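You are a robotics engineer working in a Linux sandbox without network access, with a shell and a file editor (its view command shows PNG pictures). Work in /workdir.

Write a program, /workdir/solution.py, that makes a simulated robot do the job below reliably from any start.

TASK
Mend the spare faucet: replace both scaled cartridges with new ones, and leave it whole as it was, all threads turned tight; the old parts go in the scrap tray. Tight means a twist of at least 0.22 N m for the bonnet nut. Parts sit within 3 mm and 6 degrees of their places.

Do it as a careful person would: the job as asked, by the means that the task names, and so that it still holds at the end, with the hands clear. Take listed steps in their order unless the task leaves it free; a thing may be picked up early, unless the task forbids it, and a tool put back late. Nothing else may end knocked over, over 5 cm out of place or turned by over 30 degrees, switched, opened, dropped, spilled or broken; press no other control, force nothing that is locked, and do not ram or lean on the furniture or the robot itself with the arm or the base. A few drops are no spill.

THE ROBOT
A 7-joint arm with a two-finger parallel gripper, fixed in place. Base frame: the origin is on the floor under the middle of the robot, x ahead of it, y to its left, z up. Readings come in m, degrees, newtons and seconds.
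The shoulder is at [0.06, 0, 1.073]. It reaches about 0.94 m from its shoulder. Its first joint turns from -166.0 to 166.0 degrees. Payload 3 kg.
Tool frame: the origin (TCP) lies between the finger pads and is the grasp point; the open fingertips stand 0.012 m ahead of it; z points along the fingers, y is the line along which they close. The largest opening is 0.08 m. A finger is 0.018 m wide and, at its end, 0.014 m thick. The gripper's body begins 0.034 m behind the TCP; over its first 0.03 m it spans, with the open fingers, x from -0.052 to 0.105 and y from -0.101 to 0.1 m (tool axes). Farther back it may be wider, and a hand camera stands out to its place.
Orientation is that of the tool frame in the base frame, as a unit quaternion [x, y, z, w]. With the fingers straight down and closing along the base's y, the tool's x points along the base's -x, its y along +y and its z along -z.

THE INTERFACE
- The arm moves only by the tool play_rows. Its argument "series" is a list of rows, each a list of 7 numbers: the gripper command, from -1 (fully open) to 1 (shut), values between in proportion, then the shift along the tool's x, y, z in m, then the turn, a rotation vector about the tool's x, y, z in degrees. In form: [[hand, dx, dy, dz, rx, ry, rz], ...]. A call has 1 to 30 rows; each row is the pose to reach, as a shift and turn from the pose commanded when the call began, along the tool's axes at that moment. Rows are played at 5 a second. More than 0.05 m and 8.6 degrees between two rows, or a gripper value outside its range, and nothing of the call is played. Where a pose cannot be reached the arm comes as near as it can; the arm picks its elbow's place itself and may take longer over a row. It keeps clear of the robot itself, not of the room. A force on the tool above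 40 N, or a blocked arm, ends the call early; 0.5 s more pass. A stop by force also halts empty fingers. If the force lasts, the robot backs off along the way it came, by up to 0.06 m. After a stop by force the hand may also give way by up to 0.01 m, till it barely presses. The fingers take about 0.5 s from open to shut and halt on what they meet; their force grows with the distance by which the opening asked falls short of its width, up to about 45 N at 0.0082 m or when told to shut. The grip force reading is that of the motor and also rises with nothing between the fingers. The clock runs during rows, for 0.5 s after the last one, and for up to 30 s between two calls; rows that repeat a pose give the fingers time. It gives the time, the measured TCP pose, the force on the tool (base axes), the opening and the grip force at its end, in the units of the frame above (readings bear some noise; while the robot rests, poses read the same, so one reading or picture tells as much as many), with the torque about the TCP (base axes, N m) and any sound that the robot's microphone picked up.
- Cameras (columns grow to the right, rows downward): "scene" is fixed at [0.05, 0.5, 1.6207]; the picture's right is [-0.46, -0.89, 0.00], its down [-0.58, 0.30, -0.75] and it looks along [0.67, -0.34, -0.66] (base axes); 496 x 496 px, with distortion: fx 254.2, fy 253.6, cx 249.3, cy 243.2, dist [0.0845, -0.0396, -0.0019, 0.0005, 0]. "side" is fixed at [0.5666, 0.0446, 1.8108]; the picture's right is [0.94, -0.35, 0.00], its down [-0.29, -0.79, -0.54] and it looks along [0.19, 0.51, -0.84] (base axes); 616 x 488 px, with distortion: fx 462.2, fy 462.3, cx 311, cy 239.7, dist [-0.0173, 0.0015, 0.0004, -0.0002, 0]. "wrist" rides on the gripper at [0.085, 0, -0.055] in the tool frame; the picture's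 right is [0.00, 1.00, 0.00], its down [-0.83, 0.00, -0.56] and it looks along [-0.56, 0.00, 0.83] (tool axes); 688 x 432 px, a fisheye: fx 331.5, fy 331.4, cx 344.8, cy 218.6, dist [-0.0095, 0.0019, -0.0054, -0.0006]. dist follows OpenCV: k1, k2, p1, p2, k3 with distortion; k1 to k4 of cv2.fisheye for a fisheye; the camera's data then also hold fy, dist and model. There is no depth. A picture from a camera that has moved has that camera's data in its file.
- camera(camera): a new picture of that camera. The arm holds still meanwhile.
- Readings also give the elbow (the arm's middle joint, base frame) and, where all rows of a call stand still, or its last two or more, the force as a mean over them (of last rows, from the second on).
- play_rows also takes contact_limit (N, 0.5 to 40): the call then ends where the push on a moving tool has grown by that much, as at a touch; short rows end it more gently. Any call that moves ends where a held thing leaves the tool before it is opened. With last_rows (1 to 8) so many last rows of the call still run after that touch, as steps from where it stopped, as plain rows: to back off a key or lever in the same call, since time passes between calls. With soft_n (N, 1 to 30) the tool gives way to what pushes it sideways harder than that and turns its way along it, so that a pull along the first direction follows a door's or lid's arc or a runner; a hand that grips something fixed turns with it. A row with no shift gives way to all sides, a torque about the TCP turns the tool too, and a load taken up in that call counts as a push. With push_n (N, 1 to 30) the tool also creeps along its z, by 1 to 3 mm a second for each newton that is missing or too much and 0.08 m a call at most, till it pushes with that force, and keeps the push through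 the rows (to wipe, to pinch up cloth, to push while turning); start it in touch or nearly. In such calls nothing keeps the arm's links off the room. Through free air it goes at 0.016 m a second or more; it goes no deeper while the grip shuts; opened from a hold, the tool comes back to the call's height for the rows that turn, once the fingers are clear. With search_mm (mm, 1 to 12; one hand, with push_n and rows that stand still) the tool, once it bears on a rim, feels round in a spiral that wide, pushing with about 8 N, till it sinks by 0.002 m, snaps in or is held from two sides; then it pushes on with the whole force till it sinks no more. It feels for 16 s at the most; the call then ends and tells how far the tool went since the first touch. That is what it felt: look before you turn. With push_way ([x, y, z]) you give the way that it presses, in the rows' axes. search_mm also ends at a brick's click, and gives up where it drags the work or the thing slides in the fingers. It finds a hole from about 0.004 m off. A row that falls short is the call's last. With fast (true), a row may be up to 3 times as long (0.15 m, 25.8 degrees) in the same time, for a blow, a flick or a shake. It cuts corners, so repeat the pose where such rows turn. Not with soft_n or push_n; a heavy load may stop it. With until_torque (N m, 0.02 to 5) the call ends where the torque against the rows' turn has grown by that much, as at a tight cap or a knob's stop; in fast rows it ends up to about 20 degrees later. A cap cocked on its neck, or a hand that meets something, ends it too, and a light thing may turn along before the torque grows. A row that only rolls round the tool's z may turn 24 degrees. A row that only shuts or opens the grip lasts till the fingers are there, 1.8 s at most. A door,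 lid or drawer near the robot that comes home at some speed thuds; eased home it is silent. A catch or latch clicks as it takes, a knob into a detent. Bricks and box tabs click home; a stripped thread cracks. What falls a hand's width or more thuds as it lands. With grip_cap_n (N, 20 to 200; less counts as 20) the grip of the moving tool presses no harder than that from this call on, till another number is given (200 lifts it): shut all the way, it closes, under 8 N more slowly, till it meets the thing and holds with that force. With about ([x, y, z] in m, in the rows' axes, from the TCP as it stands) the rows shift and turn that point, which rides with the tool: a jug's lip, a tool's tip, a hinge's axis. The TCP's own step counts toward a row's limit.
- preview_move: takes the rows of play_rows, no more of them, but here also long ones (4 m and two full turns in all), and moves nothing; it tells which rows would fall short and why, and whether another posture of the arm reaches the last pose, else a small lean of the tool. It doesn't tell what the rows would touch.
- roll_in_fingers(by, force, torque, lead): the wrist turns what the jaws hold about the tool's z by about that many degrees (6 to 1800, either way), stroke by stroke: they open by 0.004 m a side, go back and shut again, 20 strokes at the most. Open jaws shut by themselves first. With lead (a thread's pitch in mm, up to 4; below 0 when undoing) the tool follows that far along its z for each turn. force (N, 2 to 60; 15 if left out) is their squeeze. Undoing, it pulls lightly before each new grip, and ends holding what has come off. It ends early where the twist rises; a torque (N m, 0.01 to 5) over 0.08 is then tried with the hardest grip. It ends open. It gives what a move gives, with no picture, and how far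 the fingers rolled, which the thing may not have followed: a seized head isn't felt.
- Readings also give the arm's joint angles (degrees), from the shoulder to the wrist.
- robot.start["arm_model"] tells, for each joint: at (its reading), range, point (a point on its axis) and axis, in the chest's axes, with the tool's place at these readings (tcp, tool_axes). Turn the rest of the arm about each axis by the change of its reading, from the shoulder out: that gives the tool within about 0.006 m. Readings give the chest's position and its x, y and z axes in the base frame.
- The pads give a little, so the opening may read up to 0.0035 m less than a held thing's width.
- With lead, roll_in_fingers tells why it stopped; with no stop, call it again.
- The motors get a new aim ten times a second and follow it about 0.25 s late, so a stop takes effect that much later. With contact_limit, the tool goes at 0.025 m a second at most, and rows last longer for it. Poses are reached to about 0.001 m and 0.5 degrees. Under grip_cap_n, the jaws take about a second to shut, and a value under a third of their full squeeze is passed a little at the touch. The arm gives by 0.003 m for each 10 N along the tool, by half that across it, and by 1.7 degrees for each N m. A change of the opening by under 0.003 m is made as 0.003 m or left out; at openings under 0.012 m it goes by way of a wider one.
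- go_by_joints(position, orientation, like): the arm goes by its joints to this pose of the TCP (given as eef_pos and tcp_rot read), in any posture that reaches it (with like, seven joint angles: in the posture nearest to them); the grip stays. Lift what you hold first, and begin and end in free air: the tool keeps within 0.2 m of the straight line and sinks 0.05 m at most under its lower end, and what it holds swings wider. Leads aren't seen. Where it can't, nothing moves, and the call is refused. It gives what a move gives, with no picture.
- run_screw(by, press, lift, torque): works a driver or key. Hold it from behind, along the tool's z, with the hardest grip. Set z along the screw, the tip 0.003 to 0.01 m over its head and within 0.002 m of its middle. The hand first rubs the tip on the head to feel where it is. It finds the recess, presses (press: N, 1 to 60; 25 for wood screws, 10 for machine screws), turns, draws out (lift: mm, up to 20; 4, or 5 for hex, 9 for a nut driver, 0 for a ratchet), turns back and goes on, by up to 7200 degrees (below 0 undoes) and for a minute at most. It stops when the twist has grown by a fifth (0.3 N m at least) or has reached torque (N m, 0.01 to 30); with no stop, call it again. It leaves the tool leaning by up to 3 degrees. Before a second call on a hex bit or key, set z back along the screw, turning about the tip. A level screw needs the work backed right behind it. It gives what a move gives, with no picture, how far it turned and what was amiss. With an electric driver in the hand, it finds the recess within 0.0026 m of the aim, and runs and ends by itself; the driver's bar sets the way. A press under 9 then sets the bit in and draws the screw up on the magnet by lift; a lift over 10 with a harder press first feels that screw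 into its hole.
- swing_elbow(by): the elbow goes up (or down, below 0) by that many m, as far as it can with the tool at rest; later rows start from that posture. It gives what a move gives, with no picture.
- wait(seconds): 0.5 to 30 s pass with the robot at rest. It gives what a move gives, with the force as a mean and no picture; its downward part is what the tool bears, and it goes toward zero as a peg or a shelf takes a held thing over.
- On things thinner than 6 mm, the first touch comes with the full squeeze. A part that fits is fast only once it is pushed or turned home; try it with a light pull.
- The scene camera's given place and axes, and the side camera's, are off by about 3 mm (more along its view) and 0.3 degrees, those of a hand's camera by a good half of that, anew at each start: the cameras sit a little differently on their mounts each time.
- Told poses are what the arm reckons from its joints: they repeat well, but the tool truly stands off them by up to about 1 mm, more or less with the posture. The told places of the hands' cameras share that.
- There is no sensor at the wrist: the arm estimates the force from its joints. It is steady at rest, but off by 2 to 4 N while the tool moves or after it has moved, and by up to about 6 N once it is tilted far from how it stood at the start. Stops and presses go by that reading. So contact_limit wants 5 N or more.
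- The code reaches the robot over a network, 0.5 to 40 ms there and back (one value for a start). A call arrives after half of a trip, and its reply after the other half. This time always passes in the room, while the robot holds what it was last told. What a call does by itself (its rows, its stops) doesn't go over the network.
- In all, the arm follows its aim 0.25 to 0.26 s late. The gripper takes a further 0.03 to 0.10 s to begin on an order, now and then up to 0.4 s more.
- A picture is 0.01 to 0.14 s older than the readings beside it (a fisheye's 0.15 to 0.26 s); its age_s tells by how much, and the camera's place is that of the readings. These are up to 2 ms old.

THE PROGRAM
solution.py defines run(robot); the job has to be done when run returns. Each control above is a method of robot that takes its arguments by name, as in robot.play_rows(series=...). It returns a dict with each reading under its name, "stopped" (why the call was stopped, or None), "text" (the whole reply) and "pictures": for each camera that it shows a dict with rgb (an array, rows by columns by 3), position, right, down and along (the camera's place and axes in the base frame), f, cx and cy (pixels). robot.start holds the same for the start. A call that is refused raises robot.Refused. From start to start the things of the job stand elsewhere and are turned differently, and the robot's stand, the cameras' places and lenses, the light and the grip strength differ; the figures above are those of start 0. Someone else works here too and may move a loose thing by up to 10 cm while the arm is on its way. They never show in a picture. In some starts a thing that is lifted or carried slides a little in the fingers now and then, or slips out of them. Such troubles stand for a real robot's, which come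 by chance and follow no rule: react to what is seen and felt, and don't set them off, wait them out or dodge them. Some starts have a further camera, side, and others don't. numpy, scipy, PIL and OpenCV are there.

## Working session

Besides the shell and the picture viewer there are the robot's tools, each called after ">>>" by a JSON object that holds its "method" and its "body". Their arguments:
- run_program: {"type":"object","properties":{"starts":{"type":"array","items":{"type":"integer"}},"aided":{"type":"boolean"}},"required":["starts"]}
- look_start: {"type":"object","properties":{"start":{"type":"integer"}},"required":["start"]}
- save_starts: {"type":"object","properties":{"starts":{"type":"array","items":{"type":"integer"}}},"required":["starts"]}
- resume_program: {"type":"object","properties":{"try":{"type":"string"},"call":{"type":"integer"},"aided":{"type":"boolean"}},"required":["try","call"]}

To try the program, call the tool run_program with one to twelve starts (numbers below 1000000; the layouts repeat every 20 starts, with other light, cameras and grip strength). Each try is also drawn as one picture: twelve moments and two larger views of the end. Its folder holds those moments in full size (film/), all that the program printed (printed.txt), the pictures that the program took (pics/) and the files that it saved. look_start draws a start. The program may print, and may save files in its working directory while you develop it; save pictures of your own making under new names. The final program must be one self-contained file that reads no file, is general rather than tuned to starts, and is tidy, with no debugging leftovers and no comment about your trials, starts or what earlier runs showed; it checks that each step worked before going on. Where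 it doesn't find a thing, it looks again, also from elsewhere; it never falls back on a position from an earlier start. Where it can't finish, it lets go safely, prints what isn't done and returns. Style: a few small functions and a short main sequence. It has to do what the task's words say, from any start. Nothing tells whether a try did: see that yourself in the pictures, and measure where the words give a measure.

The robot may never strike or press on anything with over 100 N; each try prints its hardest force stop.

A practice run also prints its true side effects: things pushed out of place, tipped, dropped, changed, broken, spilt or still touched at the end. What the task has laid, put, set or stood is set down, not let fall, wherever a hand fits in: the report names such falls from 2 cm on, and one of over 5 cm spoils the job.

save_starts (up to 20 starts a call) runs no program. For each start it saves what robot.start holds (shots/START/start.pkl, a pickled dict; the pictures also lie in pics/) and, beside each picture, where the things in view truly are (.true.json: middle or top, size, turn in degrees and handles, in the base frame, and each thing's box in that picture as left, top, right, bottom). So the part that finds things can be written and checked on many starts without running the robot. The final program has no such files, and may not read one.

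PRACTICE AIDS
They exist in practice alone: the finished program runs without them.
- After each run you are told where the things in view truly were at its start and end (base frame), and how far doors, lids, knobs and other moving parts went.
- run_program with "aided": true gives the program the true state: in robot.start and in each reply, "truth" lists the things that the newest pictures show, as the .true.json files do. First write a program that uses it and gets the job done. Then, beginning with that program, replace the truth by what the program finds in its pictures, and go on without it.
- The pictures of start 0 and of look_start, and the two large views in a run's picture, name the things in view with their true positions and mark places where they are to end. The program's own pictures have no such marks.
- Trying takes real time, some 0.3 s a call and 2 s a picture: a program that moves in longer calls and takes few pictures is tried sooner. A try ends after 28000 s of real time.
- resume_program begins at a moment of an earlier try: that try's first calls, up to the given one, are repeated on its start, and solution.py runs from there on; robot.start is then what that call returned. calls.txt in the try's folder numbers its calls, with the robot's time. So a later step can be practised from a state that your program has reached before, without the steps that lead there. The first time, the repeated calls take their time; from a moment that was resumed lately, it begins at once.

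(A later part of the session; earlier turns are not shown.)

```bash
cd /workdir && cat src/a_head.py src/c_arm.py src/f_bench.py
```

```text
"""Replace both cartridges of the spare faucet, one side after the other."""
from dataclasses import dataclass, replace
from functools import cached_property, partial

import cv2
import numpy as np
from scipy.optimize import least_squares
from scipy.spatial import cKDTree
from scipy.spatial.transform import Rotation

UP = np.array([0.0, 0.0, 1.0])
MM = 0.001

# Colours as (log red/green, log blue/green) with the spread allowed on each.
RED, BLUE = (1.25, -0.28, 0.55, 0.3), (-0.45, 0.42, 0.35, 0.28)
BRASS, GREEN = (0.36, -1.0, 0.2, 0.5), (-0.1, -0.28, 0.14, 0.2)
ORANGE, PALE_ORANGE = (0.73, -0.85, 0.33, 0.6), (0.65, -0.65, 0.33, 0.6)


class Trouble(Exception):
    """A step did not work out."""


def unit(v):
    return v / (np.linalg.norm(v, axis=-1, keepdims=True) + 1e-12)


def square_to(v, axis):
    """The direction nearest to v that is square to an axis."""
    return unit(v - (v * axis).sum(-1, keepdims=True) * axis)


def pointing(heading, tilt):
    """The direction that leans from straight up toward a heading."""
    heading, tilt = np.broadcast_arrays(np.radians(heading), np.radians(tilt))
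    return np.stack([np.sin(tilt) * np.cos(heading), np.sin(tilt) * np.sin(heading), np.cos(tilt)], -1)


def in_batches(function, rows, size=2000):
    return np.concatenate([function(some) for some in np.array_split(rows, len(rows) // size + 1)])


def grid(*axes):
    return np.stack(np.meshgrid(*axes, indexing="ij"), -1).reshape(-1, len(axes))


def span(half, step):
    n = int(np.ceil(half / step - 1e-6))
    return np.arange(-n, n + 1) * step


# ---------------------------------------------------------------- the parts

@dataclass(frozen=True)
class Shape:
    """A turned part. Lengths are in mm, heights from its lower end.

    Its pose is the place that it rests on (x, y, z), the heading of its top, and its tilt.
    """
    name: str
    drums: tuple        # (radius, low, high) of each cylinder
    holes: tuple        # (radius, height, facing up or down)
    tint: tuple
    core: tuple         # (radius, height) of rings that lie in the tinted stuff
    grip: float         # where the fingers take it
    width: float        # how wide it is there
    seat: float         # its height above the counter when it is fitted

    @property
    def length(self):
        return max(high for _, _, high in self.drums) * MM

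    @property
    def radius(self):
        return max(r for r, _, _ in self.drums) * MM

    @property
    def slender(self):
        return self.length > 4 * self.radius

    @property
    def kernel(self):
        """A standing shape that lies inside this one, whichever way that rests."""
        half = min(self.radius, self.length / 2) / MM
        return replace(self, drums=((half, 0, 2 * half),), core=((0.7 * half, half), (0.3 * half, half)))

    def rise(self, tilt):
        """How high its middle is above what it rests on."""
        return np.abs(np.cos(np.radians(tilt))) * self.length / 2 + np.abs(np.sin(np.radians(tilt))) * self.radius

    def drift(self, tilt, tip):
        """How far it shifts as it tips into a tilt."""
        return -self.rise(tilt) * np.tan(np.radians(tip))

    def placed(self, poses):
        """Its lower end and its axis at each pose."""
        axes = pointing(poses[..., 3], poses[..., 4])
        return poses[..., :3] + self.rise(poses[..., 4:]) * UP - axes * self.length / 2, axes

    @cached_property
    def edges(self):
        """Radius, height, angle, facing and kind (0 rim, 1 hole, 2 flank) of edge points."""
        def ring(r, z, face, kind):
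            return [(r * MM, z * MM, a, face, kind) for a in np.linspace(-np.pi, np.pi, int(8 + 1.3 * r), False)]
        points = [p for r, z, face in self.holes for p in ring(r, z, face, 1)]
        for r, low, high in self.drums:
            points += ring(r, low, -1, 0) + ring(r, high, 1, 0)
            points += [(r * MM, z * MM, side, 0, 2) for z in np.arange(low + 2, high, 4.0) for side in (-1, 1)]
        return np.array(points, np.float32).T


STEM = ((6, 36, 43.75), (4, 44, 68.5))
OLD = Shape("scaled cartridge", ((9, 4, 36), *STEM), (), GREEN, ((4, 10), (4, 24), (1, 56)), 57, 8, 46)
NEW = replace(OLD, name="new cartridge", tint=BRASS, drums=(*OLD.drums, (9, 20.6, 21.4), (7, 0, 0.2)))
IN_HOLDER = replace(NEW, drums=((13.25, 2, 18), (9, 23, 36), *STEM), holes=((10.5, 18, 1),), core=((4, 30), (1, 56)))
BOSS = Shape("valve body", ((13.55, 13, 24.25),), ((10.5, 24, 1),), BRASS, ((12, 24),), 0, 0, 46)
NUT = Shape("bonnet nut", ((17.8, 0, 27),), ((6.6, 27, 1), (14, 0, -1)), BRASS, ((13, 26), (13, 12)), 26, 35, 58)
SLEEVE = Shape("sleeve", ((23.75, 0, 44),), ((6.2, 44, 1), (21, 0, -1)), None, ((15, 12), (15, 40)), 36, 47.5, 46)
KNOB = Shape("knob", ((21.9, 10, 28), (19.3, 30.5, 31.8)), (), None, ((11, 32),), 24, 43.5, 91)
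TRIM = Shape("knob and sleeve", ((23.75, 1.5, 46.5), (22, 54.75, 74.5), (19.5, 76.2, 76.8)), ((21, 0, -1),),
             None, ((11, 77),), 47.5, 47, 46)
KNOBS, TRIMS = ([replace(shape, name=f"{side} {shape.name}", tint=tint) for side, tint in (("cold", BLUE), ("hot", RED))]
                for shape in (KNOB, TRIM))
GLASS_BOWL = Shape("glass bowl", ((64, 0, 52),), (), None, (), 0, 0, 0)       # with a margin
GLASS_FOOT = replace(GLASS_BOWL, drums=((47.5, 12, 13),))      # all that shows of it
KNOB_SPACING = 0.150
KNOB_HEIGHT = 0.034
HOLDER_FLOOR, TRAY_FLOOR = 0.006, 0.004
BOARD_TOP, DECK_TOP = 0.030, 0.046
PITCH = 0.002 / 360     # of the nut's thread, for each degree
THREAD = 1080           # degrees from its start to its end
FULL_TWIST = 0.4        # N m; tight is 0.22, and the reading is rough


# ------------------------------------------------------------------ the arm

SHOULDER = np.array([0.06, 0.0, 1.073])
UPPER_ARM, FOREARM = 0.3266, 0.3928
FINGERTIP = 0.012
GIVE = 0.0004       # of the arm, for each newton
RISE = np.array([0.0, 0.0, 1.0, 0.0, 0.0])


def hand_axes(yaw, lean=0.0):
    """The tool's axes as columns. A positive lean raises the camera's side."""
    x, z = -pointing(yaw, lean + 90), -pointing(yaw, lean)
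    return np.stack([x, np.cross(z, x), z], -1)


def bearing(at):
    return np.degrees(np.arctan2(at[..., 1], at[..., 0] - SHOULDER[0]))


def wrist(pose):
    """The wrist's place and the forearm's direction from it, with the elbow up."""
    fingers = hand_axes(pose[..., 3], pose[..., 4])[..., 2]
    joint = flange = pose[..., :3] - 0.207 * fingers
    for _ in range(3):
        far = np.linalg.norm(SHOULDER - joint, axis=-1, keepdims=True)
        back = (SHOULDER - joint) / far
        rise = 0.21 + np.arccos(np.clip((far ** 2 + FOREARM ** 2 - UPPER_ARM ** 2) / (2 * FOREARM * far), -1, 1))
        back = np.cos(rise) * back + np.sin(rise) * square_to(UP, back)
        joint = flange + 0.088 * square_to(back, fingers)
    return joint, back


def slack(pose):
    """How much farther the arm could stretch at this pose."""
    return UPPER_ARM + FOREARM - 0.004 - np.linalg.norm(wrist(pose)[0] - SHOULDER, axis=-1)


def supple(pose):
    """Whether the wrist's joints allow this pose."""
    forearm = (hand_axes(pose[..., 3], pose[..., 4]) * wrist(pose)[1][..., None]).sum(-2)
    twist = (np.degrees(np.arctan2(forearm[..., 1], forearm[..., 0])) + 135) % 360 - 135
    return (np.abs(twist - 45) < 143) & (np.abs(pose[..., 3] - bearing(pose) - twist) < 85) & (forearm[..., 2] > -0.94)


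def reachable(pose):
    return (slack(pose) > 0) & supple(pose)


def within_reach(pose):
    """The pose (x, y, z, yaw, lean), drawn in toward the shoulder as far as the arm needs."""
    pose = np.array(pose, float)
    while slack(pose) < 0:
        pose[:3] += 0.001 * square_to(SHOULDER - pose[:3], UP)
    return pose


class Arm:
    """Moves of the hand to poses (x, y, z, yaw, lean), reckoned from its measured pose."""

    def __init__(self, robot):
        self.robot = robot
        self.opening = 0.08
        self.mount = np.zeros(6)
        self.note(robot.start)

    def note(self, reply):
        self.reply = reply
        self.at = np.array(reply["eef_pos"], float)
        self.axes = Rotation.from_quat(reply["tcp_rot"]).as_matrix()
        self.width = reply["grip_width"]
        self.lean = np.degrees(np.arctan2(self.axes[2, 0], -self.axes[2, 2]))
        lowest = bearing(self.at) - reply["joint angles"][6] - 180
        self.yaw = lowest + (np.degrees(np.arctan2(-self.axes[0, 1], self.axes[1, 1])) - lowest) % 360
        self.pose = np.r_[self.at, self.yaw, self.lean]

    def play(self, rows, **options):
        """Play rows of an opening, a shift and a turn; tells whether the call was stopped."""
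        series = [[float(np.clip(1 - row[0] / 0.04, -1, 1)), *map(float, row[1:])] for row in rows]
        self.opening = rows[-1][0]
        self.note(self.robot.play_rows(series=series, **options))
        if "left the tool" in self.reply["text"]:
            raise Trouble("the part slipped out of the fingers")
        return bool(self.reply["stopped"])

    def row(self, pose):
        turn = Rotation.from_matrix(self.axes.T @ hand_axes(*pose[3:]))
        return np.r_[self.opening, (pose[:3] - self.at) @ self.axes, turn.as_rotvec(degrees=True)]

    def go(self, *path, step=0.03, **options):
        """Follow straight lines through poses; tells whether a touch ended the move."""
        poses = []
        for start, end in zip((self.pose, *path), path):
            count = max(np.linalg.norm((end - start)[:3]) / step, np.linalg.norm((end - start)[3:]) / 7.5)
            if count > 0.02 or end is path[-1]:
                poses += [*map(within_reach, np.linspace(start, end, int(count) + 2)[1:])]
                poses += [poses[-1]] * (1 if end is path[-1] else 2)
        return any(self.play([*map(self.row, poses[i:i + 22])], **options) for i in range(0, len(poses), 22))

    def move(self, *path, **options):
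        """A move through free air, which has to arrive."""
        for rest in (path, path[-1:]):
            if self.go(*rest, **options):
                break
            if np.linalg.norm(self.at - within_reach(path[-1])[:3]) < 0.004:
                return
        raise Trouble("the hand was held up on its way")

    def settle(self, pose):
        """Go to a pose close by, exactly."""
        for _ in range(2):
            if (np.abs(self.pose - within_reach(pose)) > [0.0004, 0.0004, 0.003, 2, 0.8]).any():
                self.go(pose, contact_limit=12)

    def sink_to(self, pose, force):
        """Go down to a pose right below, or until the hand bears with a force; gives how far it is off."""
        self.go(np.r_[pose[:2], max(self.at[2] - 0.004, pose[2]), pose[3:]], pose, contact_limit=force)
        return np.abs(self.at - pose[:3]).max()

    def press(self, depth, force):
        """Go straight down by a depth, or until the hand bears with a force, and let the arm come to rest."""
        depths = np.linspace(0, depth + force * GIVE, 26)[1:]
        self.play([self.row(self.pose - depth * RISE) for depth in depths], contact_limit=force)
        self.grip(self.opening)

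    def feel_in(self):
        """Feel round in a small spiral under a light push, until what is held sinks."""
        self.play([[self.opening, 0, 0, 0, 0, 0, 0]] * 2, push_n=7, search_mm=3)

    def grip(self, opening):
        self.play([[opening, 0, 0, 0, 0, 0, 0]])

    def roll(self, angle, sink=0.0, step=22, **options):
        """Turn about the fingers' axis, clockwise from above, going down meanwhile."""
        return self.play([[self.opening, 0, 0, share * sink, 0, 0, share * angle] for share in shares(angle, step)], **options)

    def regrip(self, angle, sink=0.0):
        """Let go, turn about the fingers' axis, and shut again."""
        turn = [[self.width + 0.009, 0, 0, share * sink, 0, 0, share * angle] for share in (0, *shares(angle, 22), 1)]
        self.play([*turn, [0, *turn[-1][1:]]])

    def look(self, camera="wrist"):
        picture = self.robot.camera(camera=camera)["pictures"][camera]
        return View(picture, self.mount) if camera == "wrist" else View(picture)


def shares(angle, step):
    return [*np.linspace(0, 1, int(abs(angle) / step) + 2)[1:], 1]


# ------------------------------------------------------ room for the hand

NO_ROOM, SCANT, TIGHT, FAIR, GOOD, AMPLE = range(6)
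MARGINS = (0.002, 0.002, 0.006, 0.011, 0.018)
ROOM_WORTH = np.array([-99, -4, 0, 1.8, 2.6, 2.8])
HOVER = 0.028
LEANS = range(-30, 70, 5)
GAPE = 0.013            # how much wider than a part the fingers open
CAMERA = np.array([0.085, 0.0, -0.055])


def box(x, y, z):
    """Points on the faces of a box, given in mm."""
    points = grid(*[np.linspace(low, high, int(np.ceil((high - low) / step)) + 1)
                    for (low, high), step in zip((x, y, z), (9, 9, 20))])
    return MM * points[((points == points.min(0)) | (points == points.max(0))).any(1)]


def ball(radius, count):
    """Points on the lower half of a ball."""
    down, turn = np.arange(0.5, count) / count, 2.4 * np.arange(count)
    out = np.sqrt(1 - down ** 2)
    return radius * np.c_[out * np.cos(turn), out * np.sin(turn), -down]


HAND = np.vstack([box((-22, 22), (-102, 102), (-54, -34)), box((-32, 32), (-102, 102), (-90, -62)),
                  box((-54, -20), (-25, 25), (-100, -40)), box((68, 108), (-18, 18), (-88, -46)),
                  box((32, 68), (-12, 12), (-88, -64)), *[ball(0.055, 60) * [1, 1, -1] - z * UP for z in (0.14, 0.18, 0.22, 0.27)]])
# Balls that fill the forearm: how far back from the wrist, how far out to its left, and their radius.
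FOREARM_BALLS = ((0, 0, 0.065), (0.06, 0, 0.065), (0.12, 0, 0.065), (0.18, 0, 0.065),
                 (0, 0.075, 0.065), (0.07, 0.08, 0.05), (0.13, 0.06, 0.055))


FINGER = np.vstack([box((-10, 10), (0, 14), (-8, 12)), box((-10, 10), (0, 26), (-34, -16))])


def lowest_grip(lean):
    """The height at which leaning fingers just keep off the counter."""
    return 0.0035 + FINGERTIP * np.cos(np.radians(lean)) + 0.01 * np.abs(np.sin(np.radians(lean)))


def hand_points(poses, opening, load=np.zeros((0, 3))):
    """Points on the fingers, their load, the hand, the wrist and the forearm, for many poses."""
    finger = FINGER + [0, opening / 2, 0]
    axes = hand_axes(poses[:, 3], poses[:, 4])
    hand = poses[:, None, :3] + np.vstack([HAND, load, finger, finger * [1, -1, 1]]) @ np.swapaxes(axes, 1, 2)
    joint, back = wrist(poses)
    left = unit(np.cross(axes[..., 2], back))
    arm = [(joint + far * back + out * left)[:, None] + ball(radius, 50) for far, out, radius in FOREARM_BALLS]
    return np.concatenate([hand, *arm], 1)


@dataclass(eq=False)
class Part:
    """A part at rest: standing (tilt 0), lying (90) or upside down (180)."""
    shape: Shape
    foot: np.ndarray        # the place that it rests on
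    heading: float = 0.0
    tilt: float = 0.0
    yaw: float = None       # of the hand that last held it there
    turned: float = 0.0     # since the start
    missed: tuple = ()      # yaws of the hand at which taking it went wrong
    pieces: tuple = ()      # into which it has come apart
< truncated lines 347-498 >
...m((part.foot - pose[:3])[:2]) > 0.014 or self.fitted(part) for part in self.parts)
        return max([item for item in found if vacant(item[0])], key=lambda item: item[1], default=(None, 0))

    def standing_spares(self, views):
        """Where new cartridges may stand, on the counter or in their holder, as (pose, match)."""
        options = (NEW, self.places(NEW, self.around, 0)), (IN_HOLDER, self.places(NEW, self.around, HOLDER_FLOOR))
        return [found for look, poses in options
                for found in search(partial(edge_match, look, views), poses, tint_match(look, views, poses))]

    def strays(self, shape, views, earlier):
        """Where a shape shows, at rest in any way, that the earlier pictures do not have there; as (pose, match)."""
        def score(poses, soft=False):
            return edge_match(shape, views, poses, soft) - edge_match(shape, earlier, poses, soft).clip(0)
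        places = [self.places(shape, self.around & ~self.bare, rise) for rise in (0.012, BOARD_TOP, DECK_TOP)]
        places = np.vstack([self.places(shape, self.around, 0), *places])
        places = likeliest(places, novelty(shape.kernel, views, earlier, places), 0.5, 8000 if shape in (NUT, OLD, NEW) else 1500)
        if shape in (NUT, OLD, NEW):
            places = likeliest(places, tint_match(shape.kernel, views, places), 0.4, 1500)
        rests = [(0, 0)] + [(0, 180), *[(heading, 90) for heading in range(0, 360, 15)]] * (shape not in TRIMS)
        poses = np.vstack([places + [0, 0, 0, *rest] for rest in rests])
        return search(score, poses, novelty(shape, views, earlier, poses), 0.003)

    def whereabouts(self, part, views, earlier, valve):
        """The pose and match of a missing part: where it was, on the valve, or anywhere else."""
        shape = part.shape
        seats = np.r_[valve.foot[:2], self.floor + shape.seat * MM, 0, 0] + np.outer(np.arange(0, 0.025, 0.002), RISE)
        found = search(partial(edge_match, shape, views), seats, play=0.001)
        found += [fit(self.look_of(part), views, part.pose, 0.004)] * (len(self.stack(part.foot)) == 0)
        found += self.strays(shape, views, earlier)
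        found += self.standing_spares(views) if shape is NEW else []
        if shape in TRIMS:
            found = [(pose, match) for pose, match in found if tint_match(shape, views, pose[None]) > 0.5]
        say('found', shape.name, *[np.r_[pose, match] for pose, match in sorted(found, key=lambda item: -item[1])[:4]])
        return self.best_of(found)

    def shows_tray(self, view, spot):
        """Whether a picture shows the tray's floor around a spot."""
        around = self.tray & (np.linalg.norm(PLACES - spot[:2], axis=2) < 0.025)
        say('tray', has_tint(level_view(view, spot[2])[around][:, 1:], PALE_ORANGE).mean())
        return has_tint(level_view(view, spot[2])[around][:, 1:], PALE_ORANGE).mean() > 0.5

    def look_of(self, part):
        raised = abs(part.foot[2] - self.floor - HOLDER_FLOOR) < 0.001
        return IN_HOLDER if part.shape is NEW and raised and not part.tilt else part.shape

    def stack(self, place):
        """The parts at one place, from the bottom up."""
        return [part for part in self.parts if np.linalg.norm((part.foot - place)[:2]) < 0.006]

    def fitted(self, part):
        return not part.tilt and any(other in self.valves for other in self.stack(part.foot))

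    def spares(self):
        """The new cartridges that are not fitted yet."""
        return [part for part in self.parts if part.shape is NEW and not self.fitted(part)]

    @property
    def back(self):
        """The level direction away from the spout's end."""
        return np.cross(unit(self.valves[1].foot - self.valves[0].foot), UP)

    def bars(self, parts):
        """The faucet's board, deck and spout, and the given parts."""
        def slab(length, width, top):
            rows = middle + np.outer(np.linspace(0.008 - width, width - 0.008, 8), back)
            return [(row - (length - 0.008) * along, row + (length - 0.008) * along, 0.008, self.floor + top) for row in rows]
        middle, back, along = np.mean([valve.foot for valve in self.valves], 0), self.back, np.cross(UP, self.back)
        return [*slab(0.125, 0.055, BOARD_TOP), *slab(0.102, 0.028, DECK_TOP), (middle, middle, 0.02, self.floor + 0.075),
                (middle, middle - 0.105 * back, 0.013, self.floor + 0.118), *[part.bar for part in parts]]

    def heights(self, parts):
        return np.maximum(self.clutter, relief(self.bars(parts)))

    def apart_from(self, place):
        return [part for part in self.parts if part not in self.stack(place)]

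    def room(self, poses, opening, parts):
        """The hand's room at each pose among the given parts; scant if it is there only without the chart's blur."""
        heights, trimmed = self.heights(parts), np.maximum(cv2.erode(self.clutter, disc(0.007)), relief(self.bars(parts)))
        charts = [trimmed, *[cv2.dilate(heights, disc(margin)) + 0.003 for margin in MARGINS[1:]]]
        room = np.zeros(len(poses), int)
        tried = np.flatnonzero(reachable(poses))
        for some in np.array_split(tried, len(tried) // 200 + 1):
            points = hand_points(poses[some], opening)
            i, j = cells(points)
            aside = self.panel.distance(points).min(1)
            room[some] = sum((points[..., 2] > chart[i, j]).all(1) & (aside > margin + 0.003)
                             for chart, margin in zip(charts, MARGINS))
        return room

    def porch(self, poses, opening):
        """The poses, shifted out from under the instruction board."""
        return np.c_[poses[:, :3] + self.panel.sidestep(hand_points(poses, opening)), poses[:, 3:]]

    def access(self, poses, opening, parts):
        """The least room at each pose and on the way out from it."""
        room = self.room(poses, opening, parts)
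        some = np.flatnonzero(room)
        raised = poses[some] + 0.04 * RISE
        room[some] = np.min([room[some], *[self.room(p, opening, parts) for p in (raised, self.porch(raised, opening))]], 0)
        return room

    def hidden(self, part, poses):
        """Whether something keeps the wrist camera from seeing a part, from just above each pose."""
        eyes = np.c_[poses[:, :2], np.full(len(poses), part.bar[3] + HOVER)] + hand_axes(poses[:, 3], poses[:, 4]) @ CAMERA
        sight = np.linspace(eyes, part.middle, 15)
        return (sight[..., 2] < self.heights(self.apart_from(part.foot))[cells(sight)]).any(0)

    def grip_for(self, part, leans=LEANS, among=None):
        """The pose in which the hand takes a part best, and the room that it has."""
        sets, offsets = zip(*part.grips(leans[1:] if part.tilt else leans))
        room = np.concatenate([self.access(some, part.opening(some[0, 3]), among or self.apart_from(part.foot)) for some in sets])
        roomy = room >= min(room.max(), SCANT)
        poses, offsets, room = np.vstack(sets)[roomy], np.concatenate(offsets)[roomy], room[roomy]
        change, lean = np.abs(poses[:, 3:] - [part.usual_yaw, 0]).T
        merit = ROOM_WORTH[room] - change / 200 - 2 * self.hidden(part, poses)
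        merit -= 2 * sum(np.abs(poses[:, 3] - yaw) < 30 for yaw in part.missed)
        if part.tilt and room.any():
            tilt, later, tip = np.abs([Hold(part, pose).setting() for pose in poses]).T
            merit -= tilt / 25 + tip / 30 + (lean + later) / np.where(tilt < part.tilt, 100, 35)
            merit -= np.abs(part.askew(poses[:, 3])) / 60 + 120 * offsets
        else:
            merit -= lean / 40 + (3 if part.shape is NUT else 0.6) * (lean > 0) + 0.5 * (change > 0) * (part.yaw is not None)
        return poses[merit.argmax()], room[merit.argmax()]

    def in_the_way(self, part):
        """The loose part, if any, that should be set aside to give the hand room at another."""
        others, room = self.apart_from(part.foot), self.grip_for(part)[1]
        loose = [other for other in others if not (room >= TIGHT or self.fitted(other) or other.astray or other.shape is OLD)]
        gains = [min(self.grip_for(part, among=[*{*others} - {other}])[1], self.grip_for(other)[1]) for other in loose]
        return [loose[np.argmax(gains)]] if max(gains, default=0) > room else []

    def spares_to_take(self, valve):
        """The spare to fit at a bare valve, preceded by the other if that has to be set aside first."""
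        spares = sorted(self.spares(), key=lambda part: np.linalg.norm(part.foot - valve.foot))
        if len(spares) == 1:
            return spares
        fixed = [part for part in self.parts if part not in spares]
        later = [*self.valves, Part(TRIM, valve.foot)]
        plans = []
        for first, second in (spares, spares[::-1]):
            now = min(self.grip_for(first)[1], GOOD)
            plans += [(min(now, self.grip_for(second, among=later)[1]), [first]),
                      (min(now, self.grip_for(second, among=fixed)[1]) - 0.9, [first, second])]
        return max(plans, key=lambda plan: plan[0])[1]

    def stroke_for(self, valve):
        """The lowest yaw and the angle of the widest stroke in which the hand keeps clear at a valve's nut."""
        at = np.r_[valve[:2], self.floor + (NUT.seat + NUT.grip) * MM]
        yaws = bearing(at) + np.arange(-90, 186, 3)
        room = self.room(grid(*at[:, None], yaws, [0]), NUT.width * MM + GAPE, self.apart_from(valve))
        for angle in range(84, 20, -3):
            least = np.lib.stride_tricks.sliding_window_view(room, angle // 3 + 1).min(1)
            if least.max() >= (FAIR if angle > 40 else TIGHT):
                return yaws[least.argmax()], angle
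        raise Trouble("the hand has no room to turn the nut")

    def free(self):
        """The bare counter around the faucet; farther off, a wall or the floor can look the same."""
        things = cv2.erode(self.clutter, disc(0.005)) > self.floor + 0.012
        near = depth_inside(relief(self.bars([])) == 0) < 0.19
        return self.bare & near & ~things & ~self.tray & (relief(self.bars(self.parts)) == 0)

    def needed(self, places, shape):
        """Whether a part at each place would be in the way of the arm when it takes a spare or a stray part."""
        needed = np.zeros(len(places), bool)
        for spare in {*self.spares(), *[part for part in self.parts if part.astray]}:
            pose, _ = self.grip_for(spare, among=[part for part in self.apart_from(spare.foot) if part.shape in (BOSS, *TRIMS)])
            points = hand_points(pose[None], spare.opening(pose[3]))[0]
            low = points[points[:, 2] < self.floor + max(shape.length + 0.02, 0.07)]
            needed |= cKDTree(low[:, :2]).query(places)[0] < shape.radius + 0.02
        return needed

    def ease(self, hold, spots):
        """What the room is worth for setting a part down and for taking it up in a better hold, for spots by place and yaw."""
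        def worth(poses):
            return ROOM_WORTH[self.access(poses.reshape(-1, 5), hold.opening, self.parts)].reshape(poses.shape[:2])
        tilt, lean, _ = hold.setting()
        down = worth(hold.over(spots))
        if not tilt and abs(lean) < 5:
            return down
        rise = max(hold.shape.radius, lowest_grip(40)) if tilt % 180 else hold.shape.grip * MM
        again = spots * [1, 1, 1, 1, 0] + [0, 0, rise, hold.swivel + 180 * (tilt < 0), 0]
        ways = [(-180, -25), (0, 40), (180, -25), (-360, 40), (0, 0), (-180, 0)] if tilt % 180 else [(0, -25 if tilt else 0)]
        up = np.max([worth(again + [0, 0, 0, *way]) - 9 * (tilt and not way[1]) for way in ways], 0)
        return np.clip(up if tilt % 180 else up.max(1, keepdims=True), down - 14, down)

    def spot_for(self, hold, free, near, yaw):
        """A free place for a held part near another, with the yaw and lean of the hand that sets it there."""
        shape, (tilt, lean, tip) = hold.shape, hold.setting()
        size = np.hypot(shape.radius, shape.length / 2 * (tilt % 180 > 0)) + abs(shape.drift(tilt, tip))
        spare = (depth_inside(free) - size)[::3, ::3]
        places, spare = PLACES[::3, ::3][spare > 0.003], spare[spare > 0.003]
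        worth = 110 * np.minimum(spare, 0.02) - 14 * np.linalg.norm(places - near[:2], axis=1) - 2 * self.needed(places, shape)
        turns, best, most = span(270, 15), None, -40
        for first in range(0, len(places), 300):
            picks = np.argsort(-worth)[first:first + 300]
            spots = grid(np.zeros(len(picks)), [0], [near[2]], yaw + turns, [lean]).reshape(len(picks), -1, 5)
            spots[..., :2] = places[picks, None]
            ease = self.ease(hold, spots)
            merit = worth[picks, None] + 0.7 * ease - np.abs(turns) / 150
            if merit.max() > most:
                best, most = spots.reshape(-1, 5)[merit.argmax()], merit.max()
                chosen = ease.ravel()[merit.argmax()]  # DBG
            if ease.max() >= ROOM_WORTH[TIGHT]:
                break
        if best is None:
            raise Trouble(f"there is no free place for the {shape.name}")
        say('spot', shape.name, best, 'room', int(np.searchsorted(ROOM_WORTH, chosen + 0.01)) - 1, 'tilt', tilt)
        return best

    def route(self, start, end, opening, load):
        """A short and low path between two poses on which the hand and its load keep clear."""
        heights = cv2.dilate(self.heights(self.parts), disc(0.008))

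        def hazard(path):
            steps = np.vstack([np.linspace(a, b, 2 + int(np.linalg.norm((b - a) / [0.01, 0.01, 0.01, 5, 5])))
                               for a, b in zip([start, *path], path)])
            points = hand_points(steps, opening, load)
            over, aside = (points[..., 2] - heights[cells(points)]).min(1), self.panel.distance(points).min(1)
            return (0.014 - over).clip(0).sum() + 3 * (0.012 - aside).clip(0).sum() + 0.03 * (~supple(steps)).sum()

        out, back = self.porch(np.array([start, end]), opening)
        inward = np.r_[0.1 * square_to(SHOULDER - (start + end)[:3] / 2, UP), 0, 0]
        turns = [[], [np.r_[out[:3], end[3:]]], [np.r_[back[:3], start[3:]]]]
        turns += [[np.r_[(p + inward)[:3], start[3:]], np.r_[(p + inward)[:3], end[3:]]] for p in (out, back)]
        paths = [(0, [end])]
        for rise in np.arange(0, 0.25, 0.015):
            height = min(start[2], end[2]) + rise
            for vias in turns:
                level = [np.r_[p[:2], max(height, low), p[3:]] for p, low in [(out, start[2]), *[(p, 0) for p in vias], (back, end[2])]]
                paths.append((0.02 + rise + 0.02 * len(vias), [out, *map(within_reach, level), back, end]))
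        best = np.inf, None
        for effort, path in sorted(paths, key=lambda item: item[0]):
            if effort < best[0]:
                best = min(best, (effort + 4 * hazard(path), path), key=lambda item: item[0])
        if hazard(best[1]) > 0.01: say('hazard', hazard(best[1]))  # DBG
        return best[1]
```

```bash
cd /workdir && sed -n 52,222p src/f_bench.py
```

```text
    return np.concatenate([hand, *arm], 1)


@dataclass(eq=False)
class Part:
    """A part at rest: standing (tilt 0), lying (90) or upside down (180)."""
    shape: Shape
    foot: np.ndarray        # the place that it rests on
    heading: float = 0.0
    tilt: float = 0.0
    yaw: float = None       # of the hand that last held it there
    turned: float = 0.0     # since the start
    missed: tuple = ()      # yaws of the hand at which taking it went wrong
    pieces: tuple = ()      # into which it has come apart
    astray: bool = False    # it is not where the hand left it

    @property
    def pose(self):
        return np.r_[self.foot, self.heading, self.tilt]

    @property
    def middle(self):
        return self.foot + self.shape.rise(self.tilt) * UP

    @property
    def bar(self):
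        half = pointing(self.heading, self.tilt) * self.shape.length / 2
        return self.middle - half, self.middle + half, self.shape.radius, 2 * self.middle[2] - self.foot[2]

    @property
    def usual_yaw(self):
        return bearing(self.foot) if self.yaw is None else self.yaw

    def split(self):
        """Make a knob and sleeve two parts."""
        knob = replace(self, shape=KNOBS[TRIMS.index(self.shape)], foot=self.foot + SLEEVE.length * UP)
        self.pieces = replace(self, shape=SLEEVE), knob
        return self.pieces

    def askew(self, yaw):
        """The angle between a lying part and the pads of a hand at this yaw."""
        return (self.tilt == 90) * ((self.heading - yaw + 90) % 180 - 90)

    def opening(self, yaw):
        """How wide a hand at this yaw opens for it."""
        turn = np.radians(abs(self.askew(yaw)))
        lying = np.sin(turn) * self.shape.length + np.cos(turn) * 2 * self.shape.radius
        return min(GAPE + (lying if self.tilt == 90 else self.shape.width * MM), 0.08)

    def grips(self, leans):
        """The poses in which the hand could take it, in sets that share their opening, and how far off centre they are."""
        shape = self.shape
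        if self.tilt != 90:
            poses = grid(*(self.foot + shape.grip * MM * UP)[:, None], self.usual_yaw + span(300, 5), leans)
            yield poses, np.zeros(len(poses))
            return
        for turn in (0, 20, 90) if shape.slender else (0, 20, 45, 70, 90):
            yaws = self.heading + np.unique(span(540, 180)[:, None] + [turn, -turn])
            alongs, aheads = ([23, -14, -26], [0]) if shape.slender and turn < 90 else ([0], span(5, 5))
            along, ahead, aside, up, yaw, lean = grid(alongs, aheads, span(4, 4), [0, 7], yaws, leans[::2]).T[..., None]
            shifts = along * pointing(self.heading, 90) + ahead * pointing(yaw[:, 0], 90) + aside * pointing(yaw[:, 0] + 90, 90)
            shifts = MM * shifts + np.maximum(shape.radius + up * MM, lowest_grip(lean)) * UP
            yield np.c_[self.foot + shifts, yaw, lean], (np.abs(ahead) / 5 + np.abs(aside) + up)[:, 0] * MM


class Hold:
    """How a part sits in the fingers: its middle in the tool's axes, and the hand's lean at which it is upright."""

    def __init__(self, part, hand, width=0.0):
        self.part, self.shape, self.opening, self.width = part, part.shape, part.opening(hand[3]), width
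        self.slid, self.doubtful = 0.0, False
        self.middle = (part.middle - hand[:3]) @ hand_axes(*hand[3:]) * [1, 0, 1]
        self.swivel = part.askew(hand[3]) * (abs(part.askew(hand[3])) > 30)     # less than that, the pads square it
        ahead = part.tilt == 90 and np.cos(np.radians(part.heading - hand[3] - self.swivel)) > 0
        self.lean = hand[4] + (-90 if ahead else part.tilt)

    def points(self):
        """Points on the part's two ends, in the tool's axes."""
        end, half = ball(self.shape.radius, 30) * [1, 1, 0], self.shape.length / 2 * UP
        swivel = Rotation.from_euler("z", self.swivel, degrees=True)
        return self.middle + swivel.apply(np.vstack([end - half, end + half]) @ hand_axes(0, self.lean))

    def over(self, spots):
        """The hand's poses that have the part resting on spots, each a place with the hand's yaw and lean."""
        reach = self.shape.rise(spots[..., 4:] - self.lean) * UP - hand_axes(spots[..., 3], spots[..., 4]) @ self.middle
        return spots + upright(reach)

    def setting(self):
        """The most upright tilt in which the part can be left, the hand's lean for it, and how far it then tips."""
        shape, tilts = self.shape, np.array([0, 90, -90, 180])
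        exact = (self.lean + tilts + 180) % 360 - 180
        grip = shape.length / 2 - (hand_axes(0, self.lean) @ self.middle)[2]
        leans = np.clip(exact, -31, [66 if grip > 0.04 else 45, 45, 45, 45])
        topples = np.abs(tilts % 180 - np.degrees(np.arctan2(2 * shape.radius, shape.length)))
        risk = (np.abs(leans - exact) - np.clip(topples - 15, 6, 36)).clip(0) + 90 * (tilts % 180 == 0) * bool(self.swivel)
        risk += (lowest_grip(leans) - self.over(np.c_[np.zeros((4, 4)), leans])[:, 2]).clip(0) / MM
        best = np.argmin(np.abs(tilts) + 1000 * risk)
        return tilts[best], leans[best], (leans - exact)[best]

    def correct(self, view, hand):
        """Take note if the picture shows that the part has slid down or swung in the fingers."""
        def middles(slips):
            return hand_axes(hand[3], hand[4] - slips[:, 2]) @ self.middle + slips[:, :2] @ hand_axes(hand[3]).T[1:]

        def score(slips):
            tilts = hand[4] - self.lean - slips[:, 2:]
            feet = hand[:3] + middles(slips) - self.shape.rise(tilts) * UP
            return edge_match(self.shape, [view], np.c_[feet, np.full(len(feet), hand[3]), tilts])
        if self.swivel or abs(unit(self.middle - CAMERA) @ hand_axes(0, self.lean)[2]) > 0.83:
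            return      # it shows end-on, behind the pads
        slips = grid([0.0], np.arange(-0.003, 0.016, 0.001), span(21, 3))
        slip, match = climb(score, slips[(score(slips) - np.abs(slips) @ [0, 8, 0.008]).argmax()], [0.0005, 0.0005, 1], 2)
        say('hang', self.shape.name, slip * [1000, 1000, 1], match)
        slip *= np.array([0, slip[1] > 0.0022, abs(slip[2]) > 5]) * (match > 0.3)
        if slip.any(): say('SLID')  # DBG
        self.middle = middles(slip[None])[0] @ hand_axes(*hand[3:])
        self.lean, self.slid = self.lean + slip[2], self.slid + slip[1]
        self.doubtful |= slip[2] != 0 or self.slid > 0.0045


class Bench:
    """What stands on the counter, and where."""

    def __init__(self, feet, stations, views):
        """Chart the counter from the knobs' feet and the pictures taken at some stations."""
        self.floor, self.stations = feet[0, 2] - KNOB.seat * MM, stations
        self.pictures = [view.picture for view in views]
        self.parts = [Part(shape, np.r_[foot[:2], self.floor + shape.seat * MM])
                      for foot, trim in zip(feet, TRIMS) for shape in (BOSS, OLD, NUT, trim)]
        self.valves = [part for part in self.parts if part.shape is BOSS]
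        away = depth_inside(relief(self.bars(self.parts)) == 0)
        self.around = (away < 0.3) & (np.linalg.norm(PLACES - SHOULDER[:2], axis=2) < 0.96)
        self.bare = bare_chart(views, self.floor, (away > 0.005) & (away < 0.05))
        found = self.standing_spares(views)
        for _ in self.valves:
            pose, match = self.best_of(found)
            say('spare', pose, match)
            if match < 0.15:
                raise Trouble("a new cartridge is not to be seen")
            self.parts.append(Part(NEW, pose[:3]))
        points = surface_points(views[:HIGH])
        tall = points[(points[:, 2] > self.floor + 0.09) & (np.abs(away[cells(points)] - 0.18) < 0.15)]
        self.panel = Panel(tall, views[:HIGH], self.valves[0].foot, self.floor)
        self.clutter = np.inf
        self.chart(views, points)

    def chart(self, views, points):
        """Chart the tray, and the heights of all that is no part of the job."""
        self.tray = tray_chart(views[:HIGH], self.floor)
        away = depth_inside(relief(self.bars(self.parts)) == 0)
        clutter = self.floor + clutter_chart(points[self.panel.distance(points) > 0.02], self.floor) * (away > 0.012)
        clutter = np.where(away < 0.035, np.minimum(self.clutter, clutter), clutter)    # stereo smears a part's edges
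        glass = search(partial(edge_match, GLASS_FOOT, views[:HIGH]), self.places(NEW, self.around & self.bare, 0))
        self.clutter = np.maximum(clutter, relief([Part(GLASS_BOWL, pose[:3]).bar for pose, match in glass if match > 0.5]))

    def places(self, shape, area, rise):
        """Upright poses, 5 mm apart, on the cells of an area where the faucet and the parts leave room for a shape."""
        taken = (relief([part.bar for part in self.parts]) > 0) | (relief(self.bars([])) > self.floor + rise + 0.004)
        room = depth_inside(~taken) > shape.kernel.radius - 0.004
        places = PLACES[::2, ::2][(area & room)[::2, ::2]]
        return upright(np.c_[places, np.full(len(places), self.floor + rise)])

    def best_of(self, found):
        """The best of some finds, leaving out those where another part already is."""
        def vacant(pose):
            return all(np.linalg.norm((part.foot - pose[:3])[:2]) > 0.014 or self.fitted(part) for part in self.parts)
        return max([item for item in found if vacant(item[0])], key=lambda item: item[1], default=(None, 0))

    def standing_spares(self, views):
        """Where new cartridges may stand, on the counter or in their holder, as (pose, match)."""
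        options = (NEW, self.places(NEW, self.around, 0)), (IN_HOLDER, self.places(NEW, self.around, HOLDER_FLOOR))
```

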